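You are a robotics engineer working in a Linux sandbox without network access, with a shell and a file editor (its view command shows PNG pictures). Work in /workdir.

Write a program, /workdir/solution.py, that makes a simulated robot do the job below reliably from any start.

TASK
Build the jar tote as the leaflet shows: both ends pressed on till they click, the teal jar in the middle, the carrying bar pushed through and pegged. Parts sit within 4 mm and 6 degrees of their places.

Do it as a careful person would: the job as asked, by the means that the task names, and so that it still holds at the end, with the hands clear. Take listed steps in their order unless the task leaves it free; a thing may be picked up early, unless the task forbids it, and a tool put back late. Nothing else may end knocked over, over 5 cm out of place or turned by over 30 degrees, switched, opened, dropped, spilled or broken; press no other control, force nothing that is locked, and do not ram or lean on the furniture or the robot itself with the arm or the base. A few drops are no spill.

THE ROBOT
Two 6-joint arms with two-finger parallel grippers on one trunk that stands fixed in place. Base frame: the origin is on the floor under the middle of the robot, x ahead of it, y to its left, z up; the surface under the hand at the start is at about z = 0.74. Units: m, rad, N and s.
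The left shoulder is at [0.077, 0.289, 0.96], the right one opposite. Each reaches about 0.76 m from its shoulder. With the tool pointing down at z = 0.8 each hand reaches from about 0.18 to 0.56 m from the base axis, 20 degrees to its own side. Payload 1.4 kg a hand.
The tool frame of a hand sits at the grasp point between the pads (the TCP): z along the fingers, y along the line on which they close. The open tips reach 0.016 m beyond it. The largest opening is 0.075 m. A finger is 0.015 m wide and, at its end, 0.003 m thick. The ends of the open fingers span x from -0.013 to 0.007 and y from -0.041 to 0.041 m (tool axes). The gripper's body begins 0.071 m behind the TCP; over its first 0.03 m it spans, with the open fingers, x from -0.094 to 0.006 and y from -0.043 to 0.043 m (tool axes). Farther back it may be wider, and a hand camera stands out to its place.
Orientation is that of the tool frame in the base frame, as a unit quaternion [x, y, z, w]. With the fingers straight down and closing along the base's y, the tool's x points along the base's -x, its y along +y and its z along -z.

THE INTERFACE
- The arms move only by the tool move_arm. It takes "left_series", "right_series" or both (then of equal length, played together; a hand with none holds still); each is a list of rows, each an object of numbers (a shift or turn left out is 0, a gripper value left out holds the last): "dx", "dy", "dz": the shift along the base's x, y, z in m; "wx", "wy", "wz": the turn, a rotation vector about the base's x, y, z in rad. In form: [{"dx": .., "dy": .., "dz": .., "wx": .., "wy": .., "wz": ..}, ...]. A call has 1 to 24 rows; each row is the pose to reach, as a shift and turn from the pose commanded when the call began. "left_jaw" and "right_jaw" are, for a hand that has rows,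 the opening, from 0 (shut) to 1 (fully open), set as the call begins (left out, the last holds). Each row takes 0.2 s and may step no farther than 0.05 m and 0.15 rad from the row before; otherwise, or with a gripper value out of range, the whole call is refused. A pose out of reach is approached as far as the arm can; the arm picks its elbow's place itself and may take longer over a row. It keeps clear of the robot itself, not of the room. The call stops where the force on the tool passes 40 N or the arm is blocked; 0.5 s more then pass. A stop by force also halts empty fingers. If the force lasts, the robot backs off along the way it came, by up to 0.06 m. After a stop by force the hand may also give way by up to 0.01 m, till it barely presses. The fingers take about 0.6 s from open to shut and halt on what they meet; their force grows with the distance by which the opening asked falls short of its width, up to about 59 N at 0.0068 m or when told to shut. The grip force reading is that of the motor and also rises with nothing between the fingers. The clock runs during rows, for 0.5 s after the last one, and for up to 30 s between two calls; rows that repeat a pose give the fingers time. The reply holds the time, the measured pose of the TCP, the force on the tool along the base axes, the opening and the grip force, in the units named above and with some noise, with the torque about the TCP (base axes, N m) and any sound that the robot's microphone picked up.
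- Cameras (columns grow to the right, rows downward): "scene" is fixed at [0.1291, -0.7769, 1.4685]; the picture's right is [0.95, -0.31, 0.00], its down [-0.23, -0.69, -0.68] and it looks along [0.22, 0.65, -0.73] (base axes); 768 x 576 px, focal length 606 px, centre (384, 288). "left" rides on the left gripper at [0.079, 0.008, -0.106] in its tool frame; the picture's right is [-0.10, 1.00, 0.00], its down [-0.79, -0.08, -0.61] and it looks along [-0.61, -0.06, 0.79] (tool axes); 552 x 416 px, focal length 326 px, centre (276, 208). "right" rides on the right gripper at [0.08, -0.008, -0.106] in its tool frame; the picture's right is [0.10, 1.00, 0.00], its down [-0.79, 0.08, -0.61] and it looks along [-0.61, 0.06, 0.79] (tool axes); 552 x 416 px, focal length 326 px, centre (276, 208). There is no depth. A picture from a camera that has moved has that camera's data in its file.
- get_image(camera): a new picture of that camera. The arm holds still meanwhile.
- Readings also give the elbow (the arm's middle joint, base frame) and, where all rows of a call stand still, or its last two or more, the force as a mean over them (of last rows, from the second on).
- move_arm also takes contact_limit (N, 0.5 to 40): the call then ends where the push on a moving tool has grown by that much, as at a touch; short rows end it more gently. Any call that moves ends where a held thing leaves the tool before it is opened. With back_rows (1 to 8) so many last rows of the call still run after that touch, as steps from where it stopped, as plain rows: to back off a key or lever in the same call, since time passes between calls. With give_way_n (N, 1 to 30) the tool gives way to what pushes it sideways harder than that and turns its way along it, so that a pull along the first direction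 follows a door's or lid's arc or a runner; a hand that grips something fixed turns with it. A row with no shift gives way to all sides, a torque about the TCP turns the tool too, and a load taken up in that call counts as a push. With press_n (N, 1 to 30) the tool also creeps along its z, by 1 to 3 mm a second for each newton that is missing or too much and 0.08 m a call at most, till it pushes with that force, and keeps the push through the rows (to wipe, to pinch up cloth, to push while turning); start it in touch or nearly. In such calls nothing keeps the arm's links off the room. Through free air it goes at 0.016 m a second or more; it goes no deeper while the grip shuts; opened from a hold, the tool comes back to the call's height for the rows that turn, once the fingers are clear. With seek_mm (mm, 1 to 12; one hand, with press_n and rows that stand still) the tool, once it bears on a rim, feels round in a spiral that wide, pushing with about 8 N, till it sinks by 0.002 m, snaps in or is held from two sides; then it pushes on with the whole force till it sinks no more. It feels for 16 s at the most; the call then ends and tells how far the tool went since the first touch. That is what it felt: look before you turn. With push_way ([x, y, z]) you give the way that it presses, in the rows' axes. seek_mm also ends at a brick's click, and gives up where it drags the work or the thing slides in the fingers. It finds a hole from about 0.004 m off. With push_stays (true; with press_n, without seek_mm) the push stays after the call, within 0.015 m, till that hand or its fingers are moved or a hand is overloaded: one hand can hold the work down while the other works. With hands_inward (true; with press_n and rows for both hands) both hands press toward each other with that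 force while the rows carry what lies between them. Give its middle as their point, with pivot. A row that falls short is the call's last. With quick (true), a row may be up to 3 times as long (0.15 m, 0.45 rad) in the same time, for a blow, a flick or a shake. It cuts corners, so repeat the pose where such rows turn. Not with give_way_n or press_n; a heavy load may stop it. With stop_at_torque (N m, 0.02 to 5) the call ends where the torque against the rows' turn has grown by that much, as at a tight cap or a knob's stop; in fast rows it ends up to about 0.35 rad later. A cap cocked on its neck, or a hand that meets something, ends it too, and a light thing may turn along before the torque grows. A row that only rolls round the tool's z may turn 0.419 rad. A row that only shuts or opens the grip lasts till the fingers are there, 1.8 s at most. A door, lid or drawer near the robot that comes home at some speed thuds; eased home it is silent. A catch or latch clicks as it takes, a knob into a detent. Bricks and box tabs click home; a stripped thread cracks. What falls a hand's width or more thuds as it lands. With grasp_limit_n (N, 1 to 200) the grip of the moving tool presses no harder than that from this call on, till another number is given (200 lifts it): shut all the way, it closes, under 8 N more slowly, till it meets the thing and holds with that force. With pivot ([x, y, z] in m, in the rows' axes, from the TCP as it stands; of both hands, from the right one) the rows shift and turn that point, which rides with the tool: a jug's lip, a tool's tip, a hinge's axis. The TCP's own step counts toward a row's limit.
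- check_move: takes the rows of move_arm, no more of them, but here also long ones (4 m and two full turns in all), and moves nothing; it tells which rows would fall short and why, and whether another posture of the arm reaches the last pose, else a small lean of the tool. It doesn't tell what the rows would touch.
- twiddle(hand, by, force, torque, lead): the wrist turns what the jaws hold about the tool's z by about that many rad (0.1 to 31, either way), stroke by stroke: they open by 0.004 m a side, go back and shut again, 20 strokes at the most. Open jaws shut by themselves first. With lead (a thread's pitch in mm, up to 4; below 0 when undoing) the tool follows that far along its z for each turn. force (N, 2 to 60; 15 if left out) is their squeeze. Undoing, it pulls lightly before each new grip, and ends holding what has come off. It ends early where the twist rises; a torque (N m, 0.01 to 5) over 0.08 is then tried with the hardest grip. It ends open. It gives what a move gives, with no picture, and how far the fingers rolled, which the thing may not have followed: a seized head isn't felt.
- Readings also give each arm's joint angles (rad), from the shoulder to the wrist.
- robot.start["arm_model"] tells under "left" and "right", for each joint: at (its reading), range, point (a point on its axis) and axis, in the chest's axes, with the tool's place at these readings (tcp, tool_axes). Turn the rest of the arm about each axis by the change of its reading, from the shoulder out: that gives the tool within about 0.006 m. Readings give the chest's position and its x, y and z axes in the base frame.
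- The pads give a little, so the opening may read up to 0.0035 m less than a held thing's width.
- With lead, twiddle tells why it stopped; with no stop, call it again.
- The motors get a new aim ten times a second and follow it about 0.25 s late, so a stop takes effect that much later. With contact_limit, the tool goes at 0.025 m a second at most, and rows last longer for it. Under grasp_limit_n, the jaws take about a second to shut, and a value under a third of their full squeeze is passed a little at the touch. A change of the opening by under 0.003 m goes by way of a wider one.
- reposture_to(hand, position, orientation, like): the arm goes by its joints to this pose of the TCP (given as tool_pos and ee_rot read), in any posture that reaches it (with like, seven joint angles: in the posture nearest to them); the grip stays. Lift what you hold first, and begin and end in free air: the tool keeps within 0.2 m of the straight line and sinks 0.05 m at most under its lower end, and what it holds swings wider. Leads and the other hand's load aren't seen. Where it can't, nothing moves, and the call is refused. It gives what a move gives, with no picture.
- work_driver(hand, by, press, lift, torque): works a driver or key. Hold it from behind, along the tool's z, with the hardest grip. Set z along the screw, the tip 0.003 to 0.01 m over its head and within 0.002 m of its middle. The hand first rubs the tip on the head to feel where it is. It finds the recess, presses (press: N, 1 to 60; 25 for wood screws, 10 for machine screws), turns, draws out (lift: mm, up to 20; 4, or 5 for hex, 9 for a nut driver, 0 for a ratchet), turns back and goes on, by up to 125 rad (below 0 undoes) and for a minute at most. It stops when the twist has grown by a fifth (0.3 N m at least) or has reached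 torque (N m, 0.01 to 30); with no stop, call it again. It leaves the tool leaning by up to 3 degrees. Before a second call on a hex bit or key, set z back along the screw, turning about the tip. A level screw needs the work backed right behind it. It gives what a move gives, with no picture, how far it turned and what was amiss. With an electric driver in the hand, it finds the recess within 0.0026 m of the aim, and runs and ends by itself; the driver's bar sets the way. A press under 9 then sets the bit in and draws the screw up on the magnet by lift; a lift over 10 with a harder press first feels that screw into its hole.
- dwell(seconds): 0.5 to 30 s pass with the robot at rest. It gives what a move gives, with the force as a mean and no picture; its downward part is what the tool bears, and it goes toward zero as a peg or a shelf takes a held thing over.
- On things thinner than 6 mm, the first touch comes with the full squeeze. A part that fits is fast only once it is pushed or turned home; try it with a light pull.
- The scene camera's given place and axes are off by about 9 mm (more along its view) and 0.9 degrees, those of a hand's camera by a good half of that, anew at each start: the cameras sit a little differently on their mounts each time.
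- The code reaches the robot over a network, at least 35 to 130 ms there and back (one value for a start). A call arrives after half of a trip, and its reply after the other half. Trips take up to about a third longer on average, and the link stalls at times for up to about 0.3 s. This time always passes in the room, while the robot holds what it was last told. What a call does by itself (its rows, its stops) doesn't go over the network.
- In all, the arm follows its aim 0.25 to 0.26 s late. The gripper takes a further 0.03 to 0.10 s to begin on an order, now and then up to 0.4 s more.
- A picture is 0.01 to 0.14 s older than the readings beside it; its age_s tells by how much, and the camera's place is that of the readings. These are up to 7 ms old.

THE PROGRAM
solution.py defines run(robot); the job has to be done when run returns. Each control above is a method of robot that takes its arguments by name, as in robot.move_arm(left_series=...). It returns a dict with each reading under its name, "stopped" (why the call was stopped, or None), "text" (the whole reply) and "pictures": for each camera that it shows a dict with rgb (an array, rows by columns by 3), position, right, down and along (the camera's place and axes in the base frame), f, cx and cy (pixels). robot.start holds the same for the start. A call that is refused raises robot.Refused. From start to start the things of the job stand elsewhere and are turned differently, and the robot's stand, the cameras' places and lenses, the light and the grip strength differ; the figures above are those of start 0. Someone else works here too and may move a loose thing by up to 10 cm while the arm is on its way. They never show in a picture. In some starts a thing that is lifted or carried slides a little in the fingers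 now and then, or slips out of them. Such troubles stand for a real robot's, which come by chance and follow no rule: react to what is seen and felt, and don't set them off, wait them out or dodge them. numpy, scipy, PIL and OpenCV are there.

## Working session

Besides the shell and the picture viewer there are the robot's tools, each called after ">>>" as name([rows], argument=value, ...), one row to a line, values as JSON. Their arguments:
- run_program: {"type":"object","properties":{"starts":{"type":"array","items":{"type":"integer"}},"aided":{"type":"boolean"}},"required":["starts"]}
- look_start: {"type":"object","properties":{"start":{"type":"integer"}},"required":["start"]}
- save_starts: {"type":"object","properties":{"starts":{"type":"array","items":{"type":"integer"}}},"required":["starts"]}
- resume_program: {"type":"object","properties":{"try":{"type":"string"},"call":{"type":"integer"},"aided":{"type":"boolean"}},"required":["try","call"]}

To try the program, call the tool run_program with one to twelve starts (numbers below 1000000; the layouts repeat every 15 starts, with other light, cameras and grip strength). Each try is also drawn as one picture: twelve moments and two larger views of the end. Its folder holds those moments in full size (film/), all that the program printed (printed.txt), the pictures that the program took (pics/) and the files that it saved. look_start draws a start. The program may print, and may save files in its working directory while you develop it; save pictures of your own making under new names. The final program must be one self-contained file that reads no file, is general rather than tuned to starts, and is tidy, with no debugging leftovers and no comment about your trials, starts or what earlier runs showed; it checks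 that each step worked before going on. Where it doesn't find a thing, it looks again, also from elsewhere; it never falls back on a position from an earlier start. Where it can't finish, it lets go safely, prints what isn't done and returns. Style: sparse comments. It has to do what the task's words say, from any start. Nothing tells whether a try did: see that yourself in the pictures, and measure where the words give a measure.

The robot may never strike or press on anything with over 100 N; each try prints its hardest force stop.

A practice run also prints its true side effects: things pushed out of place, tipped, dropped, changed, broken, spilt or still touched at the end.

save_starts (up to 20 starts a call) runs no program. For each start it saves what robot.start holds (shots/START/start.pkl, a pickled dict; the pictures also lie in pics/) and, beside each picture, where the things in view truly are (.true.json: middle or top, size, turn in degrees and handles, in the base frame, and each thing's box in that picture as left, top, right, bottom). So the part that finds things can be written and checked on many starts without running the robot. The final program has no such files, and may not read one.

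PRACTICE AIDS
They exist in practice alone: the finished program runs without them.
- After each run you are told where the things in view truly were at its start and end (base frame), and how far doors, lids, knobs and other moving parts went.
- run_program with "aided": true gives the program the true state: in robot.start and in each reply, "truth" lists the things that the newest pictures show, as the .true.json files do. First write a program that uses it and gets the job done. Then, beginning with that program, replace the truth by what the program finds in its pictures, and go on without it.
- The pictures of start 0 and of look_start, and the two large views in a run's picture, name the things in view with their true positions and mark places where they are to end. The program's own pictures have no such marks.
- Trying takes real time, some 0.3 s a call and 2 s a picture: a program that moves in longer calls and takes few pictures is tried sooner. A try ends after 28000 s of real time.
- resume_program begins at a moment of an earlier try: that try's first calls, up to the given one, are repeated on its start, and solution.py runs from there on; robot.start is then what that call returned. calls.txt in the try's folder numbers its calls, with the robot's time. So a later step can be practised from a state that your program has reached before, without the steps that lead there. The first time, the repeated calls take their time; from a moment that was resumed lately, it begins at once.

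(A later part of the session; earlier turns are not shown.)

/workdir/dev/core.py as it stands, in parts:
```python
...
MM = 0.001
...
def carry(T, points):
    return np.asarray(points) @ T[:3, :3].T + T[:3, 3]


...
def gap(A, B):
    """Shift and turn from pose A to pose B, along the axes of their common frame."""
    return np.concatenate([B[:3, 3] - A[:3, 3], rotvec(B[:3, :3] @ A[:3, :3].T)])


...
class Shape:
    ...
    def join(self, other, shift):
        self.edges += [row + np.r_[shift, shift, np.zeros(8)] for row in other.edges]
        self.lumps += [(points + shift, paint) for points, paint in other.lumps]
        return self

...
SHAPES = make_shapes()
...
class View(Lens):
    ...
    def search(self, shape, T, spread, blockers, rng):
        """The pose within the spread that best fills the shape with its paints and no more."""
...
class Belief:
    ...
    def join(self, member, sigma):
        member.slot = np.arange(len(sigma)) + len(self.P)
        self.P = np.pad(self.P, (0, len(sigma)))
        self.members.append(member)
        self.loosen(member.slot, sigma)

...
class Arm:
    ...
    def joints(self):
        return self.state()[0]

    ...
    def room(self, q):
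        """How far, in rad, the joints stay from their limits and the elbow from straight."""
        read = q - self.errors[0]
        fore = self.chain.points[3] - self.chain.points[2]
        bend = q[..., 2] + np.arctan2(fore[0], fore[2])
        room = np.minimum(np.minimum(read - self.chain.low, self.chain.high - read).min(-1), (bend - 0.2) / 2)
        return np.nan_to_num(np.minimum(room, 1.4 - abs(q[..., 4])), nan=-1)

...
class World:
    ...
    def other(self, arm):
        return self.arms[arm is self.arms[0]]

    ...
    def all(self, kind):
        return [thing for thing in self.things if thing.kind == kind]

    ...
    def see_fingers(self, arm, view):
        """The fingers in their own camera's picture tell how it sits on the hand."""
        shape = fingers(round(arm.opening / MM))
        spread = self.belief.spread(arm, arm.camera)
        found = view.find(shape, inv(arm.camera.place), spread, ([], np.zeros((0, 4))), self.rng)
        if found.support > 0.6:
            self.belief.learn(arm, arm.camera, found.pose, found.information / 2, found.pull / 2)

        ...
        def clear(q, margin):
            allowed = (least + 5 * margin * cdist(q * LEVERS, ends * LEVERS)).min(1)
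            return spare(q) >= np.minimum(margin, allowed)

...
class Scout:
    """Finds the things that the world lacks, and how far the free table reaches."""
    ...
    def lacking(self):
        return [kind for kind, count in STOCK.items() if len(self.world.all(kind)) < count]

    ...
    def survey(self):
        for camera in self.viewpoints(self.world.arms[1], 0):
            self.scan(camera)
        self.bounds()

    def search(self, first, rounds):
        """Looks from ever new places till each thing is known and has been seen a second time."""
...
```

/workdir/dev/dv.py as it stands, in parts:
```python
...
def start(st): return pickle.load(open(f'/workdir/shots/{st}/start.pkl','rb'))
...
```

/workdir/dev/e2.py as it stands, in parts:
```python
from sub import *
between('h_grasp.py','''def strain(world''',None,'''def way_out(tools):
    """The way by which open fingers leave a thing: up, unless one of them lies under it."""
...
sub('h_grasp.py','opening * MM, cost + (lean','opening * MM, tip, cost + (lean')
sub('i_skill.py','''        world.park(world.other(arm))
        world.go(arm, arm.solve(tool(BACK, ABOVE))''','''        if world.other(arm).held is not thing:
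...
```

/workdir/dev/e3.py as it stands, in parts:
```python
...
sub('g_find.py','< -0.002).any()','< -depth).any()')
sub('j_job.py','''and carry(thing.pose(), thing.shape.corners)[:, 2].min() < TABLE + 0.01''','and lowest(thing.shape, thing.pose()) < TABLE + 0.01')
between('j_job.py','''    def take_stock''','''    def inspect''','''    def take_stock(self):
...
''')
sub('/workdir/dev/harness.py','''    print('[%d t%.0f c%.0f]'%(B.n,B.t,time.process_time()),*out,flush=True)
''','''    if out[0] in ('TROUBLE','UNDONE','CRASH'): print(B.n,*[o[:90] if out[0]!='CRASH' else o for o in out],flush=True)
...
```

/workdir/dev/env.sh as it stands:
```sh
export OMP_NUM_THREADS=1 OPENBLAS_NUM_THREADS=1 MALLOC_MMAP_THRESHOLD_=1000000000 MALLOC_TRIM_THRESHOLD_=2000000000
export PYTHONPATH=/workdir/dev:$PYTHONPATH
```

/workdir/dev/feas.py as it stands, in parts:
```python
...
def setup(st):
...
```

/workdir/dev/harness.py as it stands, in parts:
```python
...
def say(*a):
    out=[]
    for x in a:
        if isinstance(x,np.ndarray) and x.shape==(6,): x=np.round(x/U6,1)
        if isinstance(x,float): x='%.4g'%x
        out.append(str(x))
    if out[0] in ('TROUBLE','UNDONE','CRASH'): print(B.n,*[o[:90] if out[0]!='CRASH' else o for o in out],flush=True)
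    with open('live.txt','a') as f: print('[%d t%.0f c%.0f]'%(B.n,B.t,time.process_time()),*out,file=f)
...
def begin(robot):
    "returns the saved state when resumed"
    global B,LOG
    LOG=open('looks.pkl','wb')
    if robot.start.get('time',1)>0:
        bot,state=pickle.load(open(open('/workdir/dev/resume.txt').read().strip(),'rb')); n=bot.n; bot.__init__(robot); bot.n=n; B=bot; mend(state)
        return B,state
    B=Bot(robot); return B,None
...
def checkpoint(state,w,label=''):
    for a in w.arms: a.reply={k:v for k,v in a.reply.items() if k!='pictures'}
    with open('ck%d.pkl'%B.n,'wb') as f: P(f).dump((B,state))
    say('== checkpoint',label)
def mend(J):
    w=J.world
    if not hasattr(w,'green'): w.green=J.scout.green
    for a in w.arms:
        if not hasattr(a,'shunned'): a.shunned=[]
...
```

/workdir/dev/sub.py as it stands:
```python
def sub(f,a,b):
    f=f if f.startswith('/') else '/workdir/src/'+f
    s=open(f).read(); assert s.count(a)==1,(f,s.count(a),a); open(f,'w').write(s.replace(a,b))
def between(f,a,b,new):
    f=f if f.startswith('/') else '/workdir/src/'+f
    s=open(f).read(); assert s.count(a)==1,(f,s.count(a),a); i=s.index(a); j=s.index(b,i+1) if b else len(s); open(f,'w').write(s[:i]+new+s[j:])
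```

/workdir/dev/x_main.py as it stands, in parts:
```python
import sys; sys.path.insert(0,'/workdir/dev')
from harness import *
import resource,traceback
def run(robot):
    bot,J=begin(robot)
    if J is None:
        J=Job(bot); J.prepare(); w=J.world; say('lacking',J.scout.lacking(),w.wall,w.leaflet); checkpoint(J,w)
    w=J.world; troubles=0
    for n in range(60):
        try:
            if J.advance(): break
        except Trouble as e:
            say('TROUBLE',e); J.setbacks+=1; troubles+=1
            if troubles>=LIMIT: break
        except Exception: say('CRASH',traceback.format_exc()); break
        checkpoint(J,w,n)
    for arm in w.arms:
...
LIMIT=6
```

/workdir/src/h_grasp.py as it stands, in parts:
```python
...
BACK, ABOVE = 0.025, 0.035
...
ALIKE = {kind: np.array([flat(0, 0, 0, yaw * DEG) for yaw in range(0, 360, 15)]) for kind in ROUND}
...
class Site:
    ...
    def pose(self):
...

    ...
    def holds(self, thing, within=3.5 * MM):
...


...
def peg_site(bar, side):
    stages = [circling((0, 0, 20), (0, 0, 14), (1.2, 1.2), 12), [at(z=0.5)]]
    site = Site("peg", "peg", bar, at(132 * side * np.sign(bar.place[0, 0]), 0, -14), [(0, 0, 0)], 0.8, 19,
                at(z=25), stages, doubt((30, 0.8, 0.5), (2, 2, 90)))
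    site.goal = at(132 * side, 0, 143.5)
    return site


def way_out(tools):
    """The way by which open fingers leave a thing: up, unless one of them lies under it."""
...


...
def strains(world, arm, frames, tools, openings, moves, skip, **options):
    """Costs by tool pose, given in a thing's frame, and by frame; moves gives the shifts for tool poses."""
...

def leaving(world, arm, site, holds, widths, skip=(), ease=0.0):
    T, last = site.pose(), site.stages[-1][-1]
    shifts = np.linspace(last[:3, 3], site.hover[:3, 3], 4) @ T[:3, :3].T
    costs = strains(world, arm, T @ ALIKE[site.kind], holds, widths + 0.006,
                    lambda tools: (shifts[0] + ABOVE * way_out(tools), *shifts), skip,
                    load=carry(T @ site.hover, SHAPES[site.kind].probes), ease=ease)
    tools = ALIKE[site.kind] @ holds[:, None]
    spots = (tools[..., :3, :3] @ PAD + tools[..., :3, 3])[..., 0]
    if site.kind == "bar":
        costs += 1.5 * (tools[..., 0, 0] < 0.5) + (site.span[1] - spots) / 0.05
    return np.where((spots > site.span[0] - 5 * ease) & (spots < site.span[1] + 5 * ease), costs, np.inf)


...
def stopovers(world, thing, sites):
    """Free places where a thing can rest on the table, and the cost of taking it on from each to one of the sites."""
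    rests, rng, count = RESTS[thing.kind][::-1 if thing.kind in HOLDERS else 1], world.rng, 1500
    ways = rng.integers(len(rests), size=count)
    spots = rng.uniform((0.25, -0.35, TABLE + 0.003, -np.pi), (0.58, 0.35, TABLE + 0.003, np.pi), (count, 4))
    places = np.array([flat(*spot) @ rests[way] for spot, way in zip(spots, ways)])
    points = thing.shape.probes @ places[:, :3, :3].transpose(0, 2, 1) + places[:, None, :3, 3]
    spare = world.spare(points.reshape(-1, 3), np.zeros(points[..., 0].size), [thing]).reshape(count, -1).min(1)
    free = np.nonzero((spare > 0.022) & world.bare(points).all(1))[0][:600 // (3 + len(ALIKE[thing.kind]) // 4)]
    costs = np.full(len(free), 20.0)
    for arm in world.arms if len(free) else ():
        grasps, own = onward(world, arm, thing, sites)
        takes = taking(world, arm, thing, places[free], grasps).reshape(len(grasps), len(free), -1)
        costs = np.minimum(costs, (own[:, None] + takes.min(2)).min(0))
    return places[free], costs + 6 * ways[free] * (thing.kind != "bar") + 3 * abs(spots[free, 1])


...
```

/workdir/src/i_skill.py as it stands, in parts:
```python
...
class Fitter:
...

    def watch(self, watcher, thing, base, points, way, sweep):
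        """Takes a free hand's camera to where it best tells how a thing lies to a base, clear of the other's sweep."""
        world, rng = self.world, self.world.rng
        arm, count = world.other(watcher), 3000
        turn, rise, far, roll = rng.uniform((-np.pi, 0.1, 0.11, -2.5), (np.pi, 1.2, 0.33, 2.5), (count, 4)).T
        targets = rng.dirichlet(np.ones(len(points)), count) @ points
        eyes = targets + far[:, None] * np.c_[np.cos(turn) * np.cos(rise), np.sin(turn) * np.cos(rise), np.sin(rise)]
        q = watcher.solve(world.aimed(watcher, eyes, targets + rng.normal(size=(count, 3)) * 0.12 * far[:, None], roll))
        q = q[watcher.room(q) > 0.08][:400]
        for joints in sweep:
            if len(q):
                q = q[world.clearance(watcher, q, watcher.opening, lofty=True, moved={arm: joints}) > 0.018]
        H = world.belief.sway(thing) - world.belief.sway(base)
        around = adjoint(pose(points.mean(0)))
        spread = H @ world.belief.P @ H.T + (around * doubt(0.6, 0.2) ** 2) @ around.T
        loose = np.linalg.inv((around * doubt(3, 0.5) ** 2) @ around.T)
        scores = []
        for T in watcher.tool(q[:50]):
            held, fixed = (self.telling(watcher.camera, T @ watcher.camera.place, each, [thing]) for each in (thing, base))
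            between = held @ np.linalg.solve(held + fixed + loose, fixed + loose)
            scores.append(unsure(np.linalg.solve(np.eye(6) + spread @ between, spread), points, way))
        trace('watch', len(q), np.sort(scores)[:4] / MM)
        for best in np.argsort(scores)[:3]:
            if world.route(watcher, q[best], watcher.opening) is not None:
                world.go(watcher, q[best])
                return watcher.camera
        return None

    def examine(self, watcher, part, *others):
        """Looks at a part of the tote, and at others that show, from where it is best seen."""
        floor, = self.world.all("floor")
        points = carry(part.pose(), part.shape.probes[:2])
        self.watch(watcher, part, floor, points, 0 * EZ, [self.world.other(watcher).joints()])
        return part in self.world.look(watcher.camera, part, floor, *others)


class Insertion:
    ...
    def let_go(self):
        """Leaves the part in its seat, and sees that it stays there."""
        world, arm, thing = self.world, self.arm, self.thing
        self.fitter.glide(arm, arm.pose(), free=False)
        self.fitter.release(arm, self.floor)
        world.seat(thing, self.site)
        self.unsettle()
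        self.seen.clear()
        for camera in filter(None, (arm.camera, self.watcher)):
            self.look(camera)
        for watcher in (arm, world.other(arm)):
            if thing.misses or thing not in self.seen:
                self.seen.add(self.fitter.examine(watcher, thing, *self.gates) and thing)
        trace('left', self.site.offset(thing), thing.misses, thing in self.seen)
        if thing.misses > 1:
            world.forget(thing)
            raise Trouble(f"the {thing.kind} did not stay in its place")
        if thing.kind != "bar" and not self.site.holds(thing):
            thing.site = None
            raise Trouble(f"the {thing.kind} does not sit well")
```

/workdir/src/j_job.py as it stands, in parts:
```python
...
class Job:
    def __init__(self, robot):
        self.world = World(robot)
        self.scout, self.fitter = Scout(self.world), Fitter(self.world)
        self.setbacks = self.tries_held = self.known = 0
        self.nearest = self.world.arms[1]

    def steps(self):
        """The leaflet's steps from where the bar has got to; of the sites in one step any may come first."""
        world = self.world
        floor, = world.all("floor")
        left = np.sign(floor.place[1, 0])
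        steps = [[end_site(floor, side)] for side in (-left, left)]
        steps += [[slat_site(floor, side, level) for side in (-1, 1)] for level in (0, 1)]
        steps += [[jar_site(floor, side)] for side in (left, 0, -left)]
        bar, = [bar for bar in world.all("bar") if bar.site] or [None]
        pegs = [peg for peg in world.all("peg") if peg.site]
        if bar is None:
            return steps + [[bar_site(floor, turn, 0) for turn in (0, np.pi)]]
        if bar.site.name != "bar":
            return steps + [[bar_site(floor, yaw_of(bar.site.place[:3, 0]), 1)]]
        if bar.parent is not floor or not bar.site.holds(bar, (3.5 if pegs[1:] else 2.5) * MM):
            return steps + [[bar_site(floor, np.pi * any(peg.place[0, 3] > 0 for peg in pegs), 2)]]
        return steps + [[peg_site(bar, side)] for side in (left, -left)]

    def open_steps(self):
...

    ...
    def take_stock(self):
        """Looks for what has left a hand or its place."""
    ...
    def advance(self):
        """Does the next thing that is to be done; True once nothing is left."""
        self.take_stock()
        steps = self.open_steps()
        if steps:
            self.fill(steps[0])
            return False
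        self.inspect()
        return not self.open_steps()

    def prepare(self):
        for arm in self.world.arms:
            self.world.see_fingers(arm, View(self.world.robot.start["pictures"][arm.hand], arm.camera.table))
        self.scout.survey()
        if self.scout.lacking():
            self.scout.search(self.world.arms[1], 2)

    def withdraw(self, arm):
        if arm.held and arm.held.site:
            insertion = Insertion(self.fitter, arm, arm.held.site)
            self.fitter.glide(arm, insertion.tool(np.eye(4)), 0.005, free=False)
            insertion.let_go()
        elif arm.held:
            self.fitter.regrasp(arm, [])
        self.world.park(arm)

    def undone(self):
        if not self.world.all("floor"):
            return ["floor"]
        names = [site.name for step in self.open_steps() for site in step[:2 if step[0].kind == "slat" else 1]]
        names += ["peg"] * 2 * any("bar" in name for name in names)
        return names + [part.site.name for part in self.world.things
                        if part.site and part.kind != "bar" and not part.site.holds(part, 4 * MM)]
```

View /workdir/dev/m1.png

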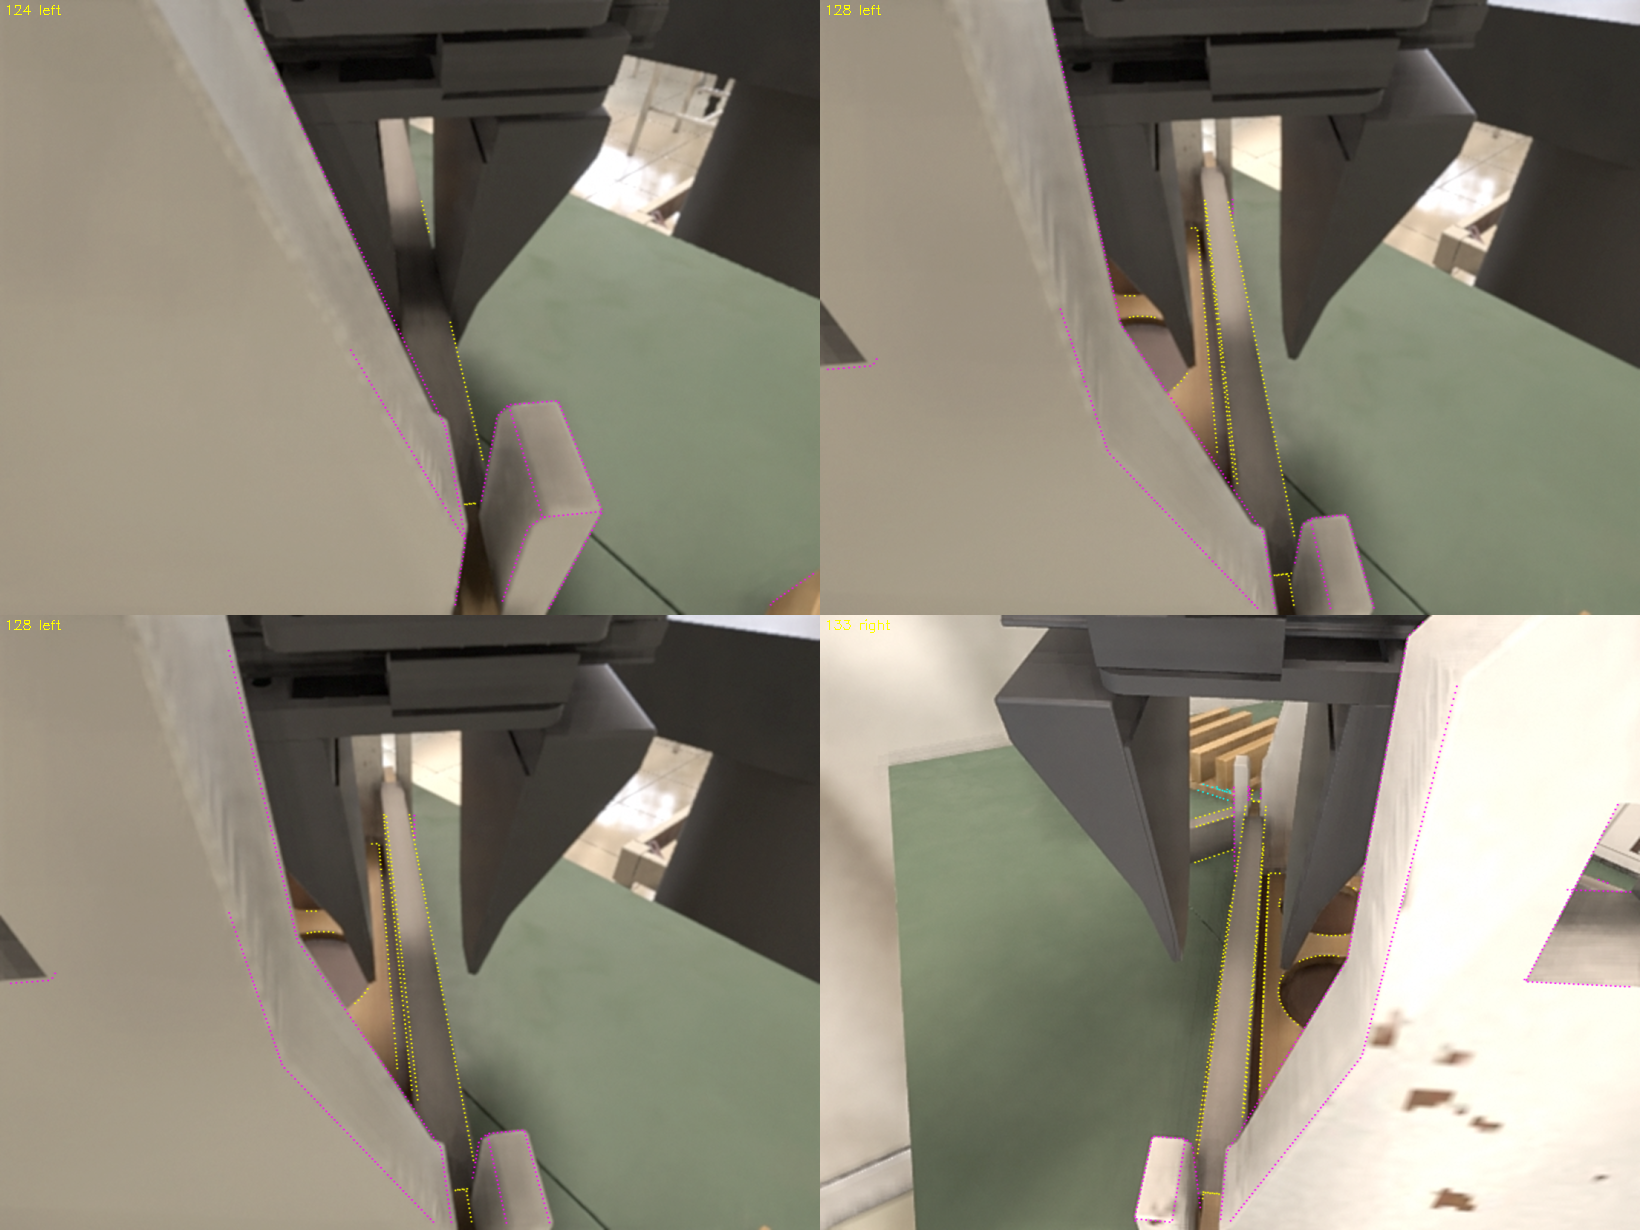

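```bash
cd /workdir/dev; . ./env.sh; python - <<'E'
from sub import *
between('h_grasp.py',"def leaving(","    tools = ALIKE[site.kind] @ holds",'''def leaving(world, arm, site, holds, widths, skip=(), ease=0.0):
    T, last = site.pose(), site.stages[-1][-1]
    third = T[:3, :3] @ gap(last, site.hover)[:3] / 3
    costs = np.maximum(
        strains(world, arm, T @ last @ ALIKE[site.kind], holds, widths + 0.006,
                lambda tools: (ABOVE * way_out(tools), third, 0), skip, ease=ease),
        strains(world, arm, T @ site.hover @ ALIKE[site.kind], holds, widths + 0.006, lambda tools: (-third, 0), skip,
                load=carry(T @ site.hover, SHAPES[site.kind].probes), ease=ease))
''')
sub('h_grasp.py',"world.rng, 1500\n","world.rng, 3000\n")
sub('h_grasp.py',"(spare > 0.022)","(spare > 0.018)")
sub('h_grasp.py',"(1.2, 1.2), 12)","(1, 1), 12)")
sub('i_skill.py',"""            if thing.misses or thing not in self.seen:
                self.seen.add""","""            if thing.misses or thing not in self.seen or not (thing.kind == "bar" or self.site.holds(thing, 2.5 * MM)):
                self.seen.add""")
sub('i_skill.py',"""        q = q[watcher.room(q) > 0.08][:400]
""","""        q = q[(watcher.room(q) > 0.08) & (cdist(eyes, points).min(1) > nearest)][:400]
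""")
sub('i_skill.py',"points, way, sweep):","points, way, sweep, nearest=0.1):")
sub('i_skill.py',"[self.world.other(watcher).joints()])","[self.world.other(watcher).joints()], 0.17)")
sub('j_job.py',"(3.5 if pegs[1:] else 2.5) * MM","(3.5 if pegs[1:] else 2.2) * MM")
E
python build.py; cat > footer.py <<'E'
def run(robot):
    job = Job(robot)
    job.work()
    undone = job.undone()
    print("Not done: " + ", ".join(undone) if undone else "The tote is built.")
E
python - <<'E'
from sub import *
between('j_job.py',"    def prepare(","    def withdraw(",'''    def prepare(self):
        for arm in self.world.arms:
            self.world.see_fingers(arm, View(self.world.robot.start["pictures"][arm.hand], arm.camera.table))
        self.scout.survey()
        if self.scout.lacking():
            self.scout.search(self.world.arms[1], 2)
        self.prepared = True

    def work(self):
        """Goes on till the tote is built or setbacks pile up, and then takes both hands clear."""
        for _ in range(90):
            try:
                if self.advance():
                    break
            except Trouble as trouble:
                print(f"Setback: {trouble}.")
                self.setbacks += 1
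                if self.setbacks > 8:
                    break
        for arm in 2 * self.world.arms:
            try:
                self.withdraw(arm)
            except Trouble as trouble:
                print(f"Setback: {trouble}.")

''')
sub('j_job.py',"""        self.take_stock()
        steps = self.open_steps()""","""        if not self.prepared:
            self.prepare()
        self.take_stock()
        steps = self.open_steps()""")
sub('j_job.py',"        self.nearest = self.world.arms[1]\n","        self.nearest, self.prepared = self.world.arms[1], False\n")
sub('/workdir/dev/harness.py',"    w=J.world\n    if not hasattr(w,'green')","    w=J.world; J.prepared=True\n    if not hasattr(w,'green')")
E
python build.py; python feas.py 1 4 9 14 | cut -c1-330; cp x_main.py ../solution.py
```

```text
2341 lines
2361 lines
Traceback (most recent call last):
  File "/workdir/dev/feas.py", line 28, in <module>
    c,arm,th,g,turn,site=min((e+(s,) for s in steps[0] for e in J.options(s,things)),key=lambda e:e[0])
                         ~~~^^^^^^^^^^^^^^^^^^^^^^^^^^^^^^^^^^^^^^^^^^^^^^^^^^^^^^^^^^^^^^^^^^^^^^^^^^^
ValueError: min() iterable argument is empty
```

```bash
cd /workdir/dev; . ./env.sh; grep -h lacking ../runs/024_*/live.txt | cut -c1-60; python - <<'E'
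from feas import *
for s in range(15):
    w=setup(s); print(s,Scout(w).lacking(),end='; ',flush=True)
E
cat t2.py | head -30
```

```text
[27 t52 c13] lacking [] 0.43 (np.float64(0.6550000000000004)
[27 t56 c16] lacking [] 0.44 (np.float64(0.6750000000000004)
[56 t128 c36] lacking [] 0.49 (np.float64(0.6250000000000003
[27 t55 c16] lacking [] 0.43 (np.float64(0.6650000000000004)
[27 t52 c11] lacking [] 0.53 (np.float64(0.6450000000000004)
[27 t54 c15] lacking [] 0.43 (np.float64(0.6450000000000004)
[27 t51 c12] lacking [] 0.53 (np.float64(0.6350000000000003)
[27 t57 c17] lacking [] 0.43 (np.float64(0.6750000000000004)
0 []; 1 ['slat']; 2 []; 3 ['slat']; 4 []; 5 []; 6 []; 7 []; 8 []; 9 ['block']; 10 []; 11 []; 12 ['slat']; 13 []; 14 []; # aided replay: statistics of sightings of true things
from dv import *
from rec import *
import glob,time,sys
def runs(st): return sorted(glob.glob(f'/workdir/runs/01[123]_start{st}/rec.pkl'))[0]
def replay_views(st,w=None):
    R=Replay(runs(st)); w=World(R)
    for arm in w.arms: w.see_fingers(arm,View(R.start['pictures'][arm.hand],arm.camera.table))
    yield w,None,None
    for n,a,r in R.log[1:]:
        if n=='move_arm':
            arm=w.arms['left_series' not in a]; h=arm.hand; arm.opening=r[h+'_grip_width']
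            arm.note(pose(r[h+'_tool_pos'],Rotation.from_quat(r[h+'_ee_rot']).as_matrix()))
        elif n=='get_image':
            cam={'scene':w.scene,'left':w.arms[0].camera,'right':w.arms[1].camera}[a['camera']]
            yield w,cam,w.picture(cam)
def alltruth(st):
    out={}
    for t in truth(st)+[t for n,a,r in load(runs(st)) for t in (r.get('truth') or [])]: out[t['name'],tuple(t['centre'])]=t
    return list(out.values())
if __name__=='__main__':
  for st in map(int,sys.argv[1:]):
    ims=[]
    for i,(w,cam,v) in enumerate(replay_views(st)):
        if cam is None:
            for k,T in things_of(alltruth(st)): w.add(k,T,doubt((1,1,.2),(0,0,.6)))
            continue
        if i==2: continue
        t=time.process_time(); out=''
        for th in sorted(w.things,key=lambda t:-len(t.shape.dots)-1e5*(t.kind=='floor')):
```

```bash
cd /workdir/dev; . ./env.sh; cat > x_main.py <<'E'
import sys; sys.path.insert(0,'/workdir/dev')
import harness
from harness import *
import resource,traceback
PLAN={105:('slat','peg'),107:('end','jar'),110:('teal jar','bar'),113:('slat','jar'),118:('peg','bar'),112:('end','slat')}
def run(robot):
    bot,J=begin(robot); st=int(os.getcwd().split('start')[-1])
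    if J is None:
        J=Job(bot); J.drops=list(PLAN.get(st,())); J.prepare(); w=J.world; say('lacking',J.scout.lacking(),w.wall,w.leaflet); checkpoint(J,w)
    w=J.world; troubles=0
    def drop(t):
        if t.kind in getattr(J,'drops',()) and (t.kind not in ('slat','jar','end') or sum(x.site is not None for x in w.all(t.kind))>=st%2+(t.kind=='slat')): J.drops.remove(t.kind); return True
    harness.DROP=drop
    for n in range(STEPS):
        try:
            if J.advance(): break
        except Trouble as e:
            say('TROUBLE',e); J.setbacks+=1; troubles+=1
            if troubles>=LIMIT: break
        except Exception: say('CRASH',traceback.format_exc()); break
        checkpoint(J,w,n)
    for arm in w.arms:
        try: J.withdraw(arm)
        except Trouble as e: say('TROUBLE',e)
    say('UNDONE',J.undone(),'troubles',troubles,'MB',resource.getrusage(0).ru_maxrss//1000)
LIMIT=8; STEPS=70
E
cp x_main.py ../solution.py; rm -rf ../runs/01[4-9]_* ../runs/02[0-2]_*
```

```text
(no output)
```

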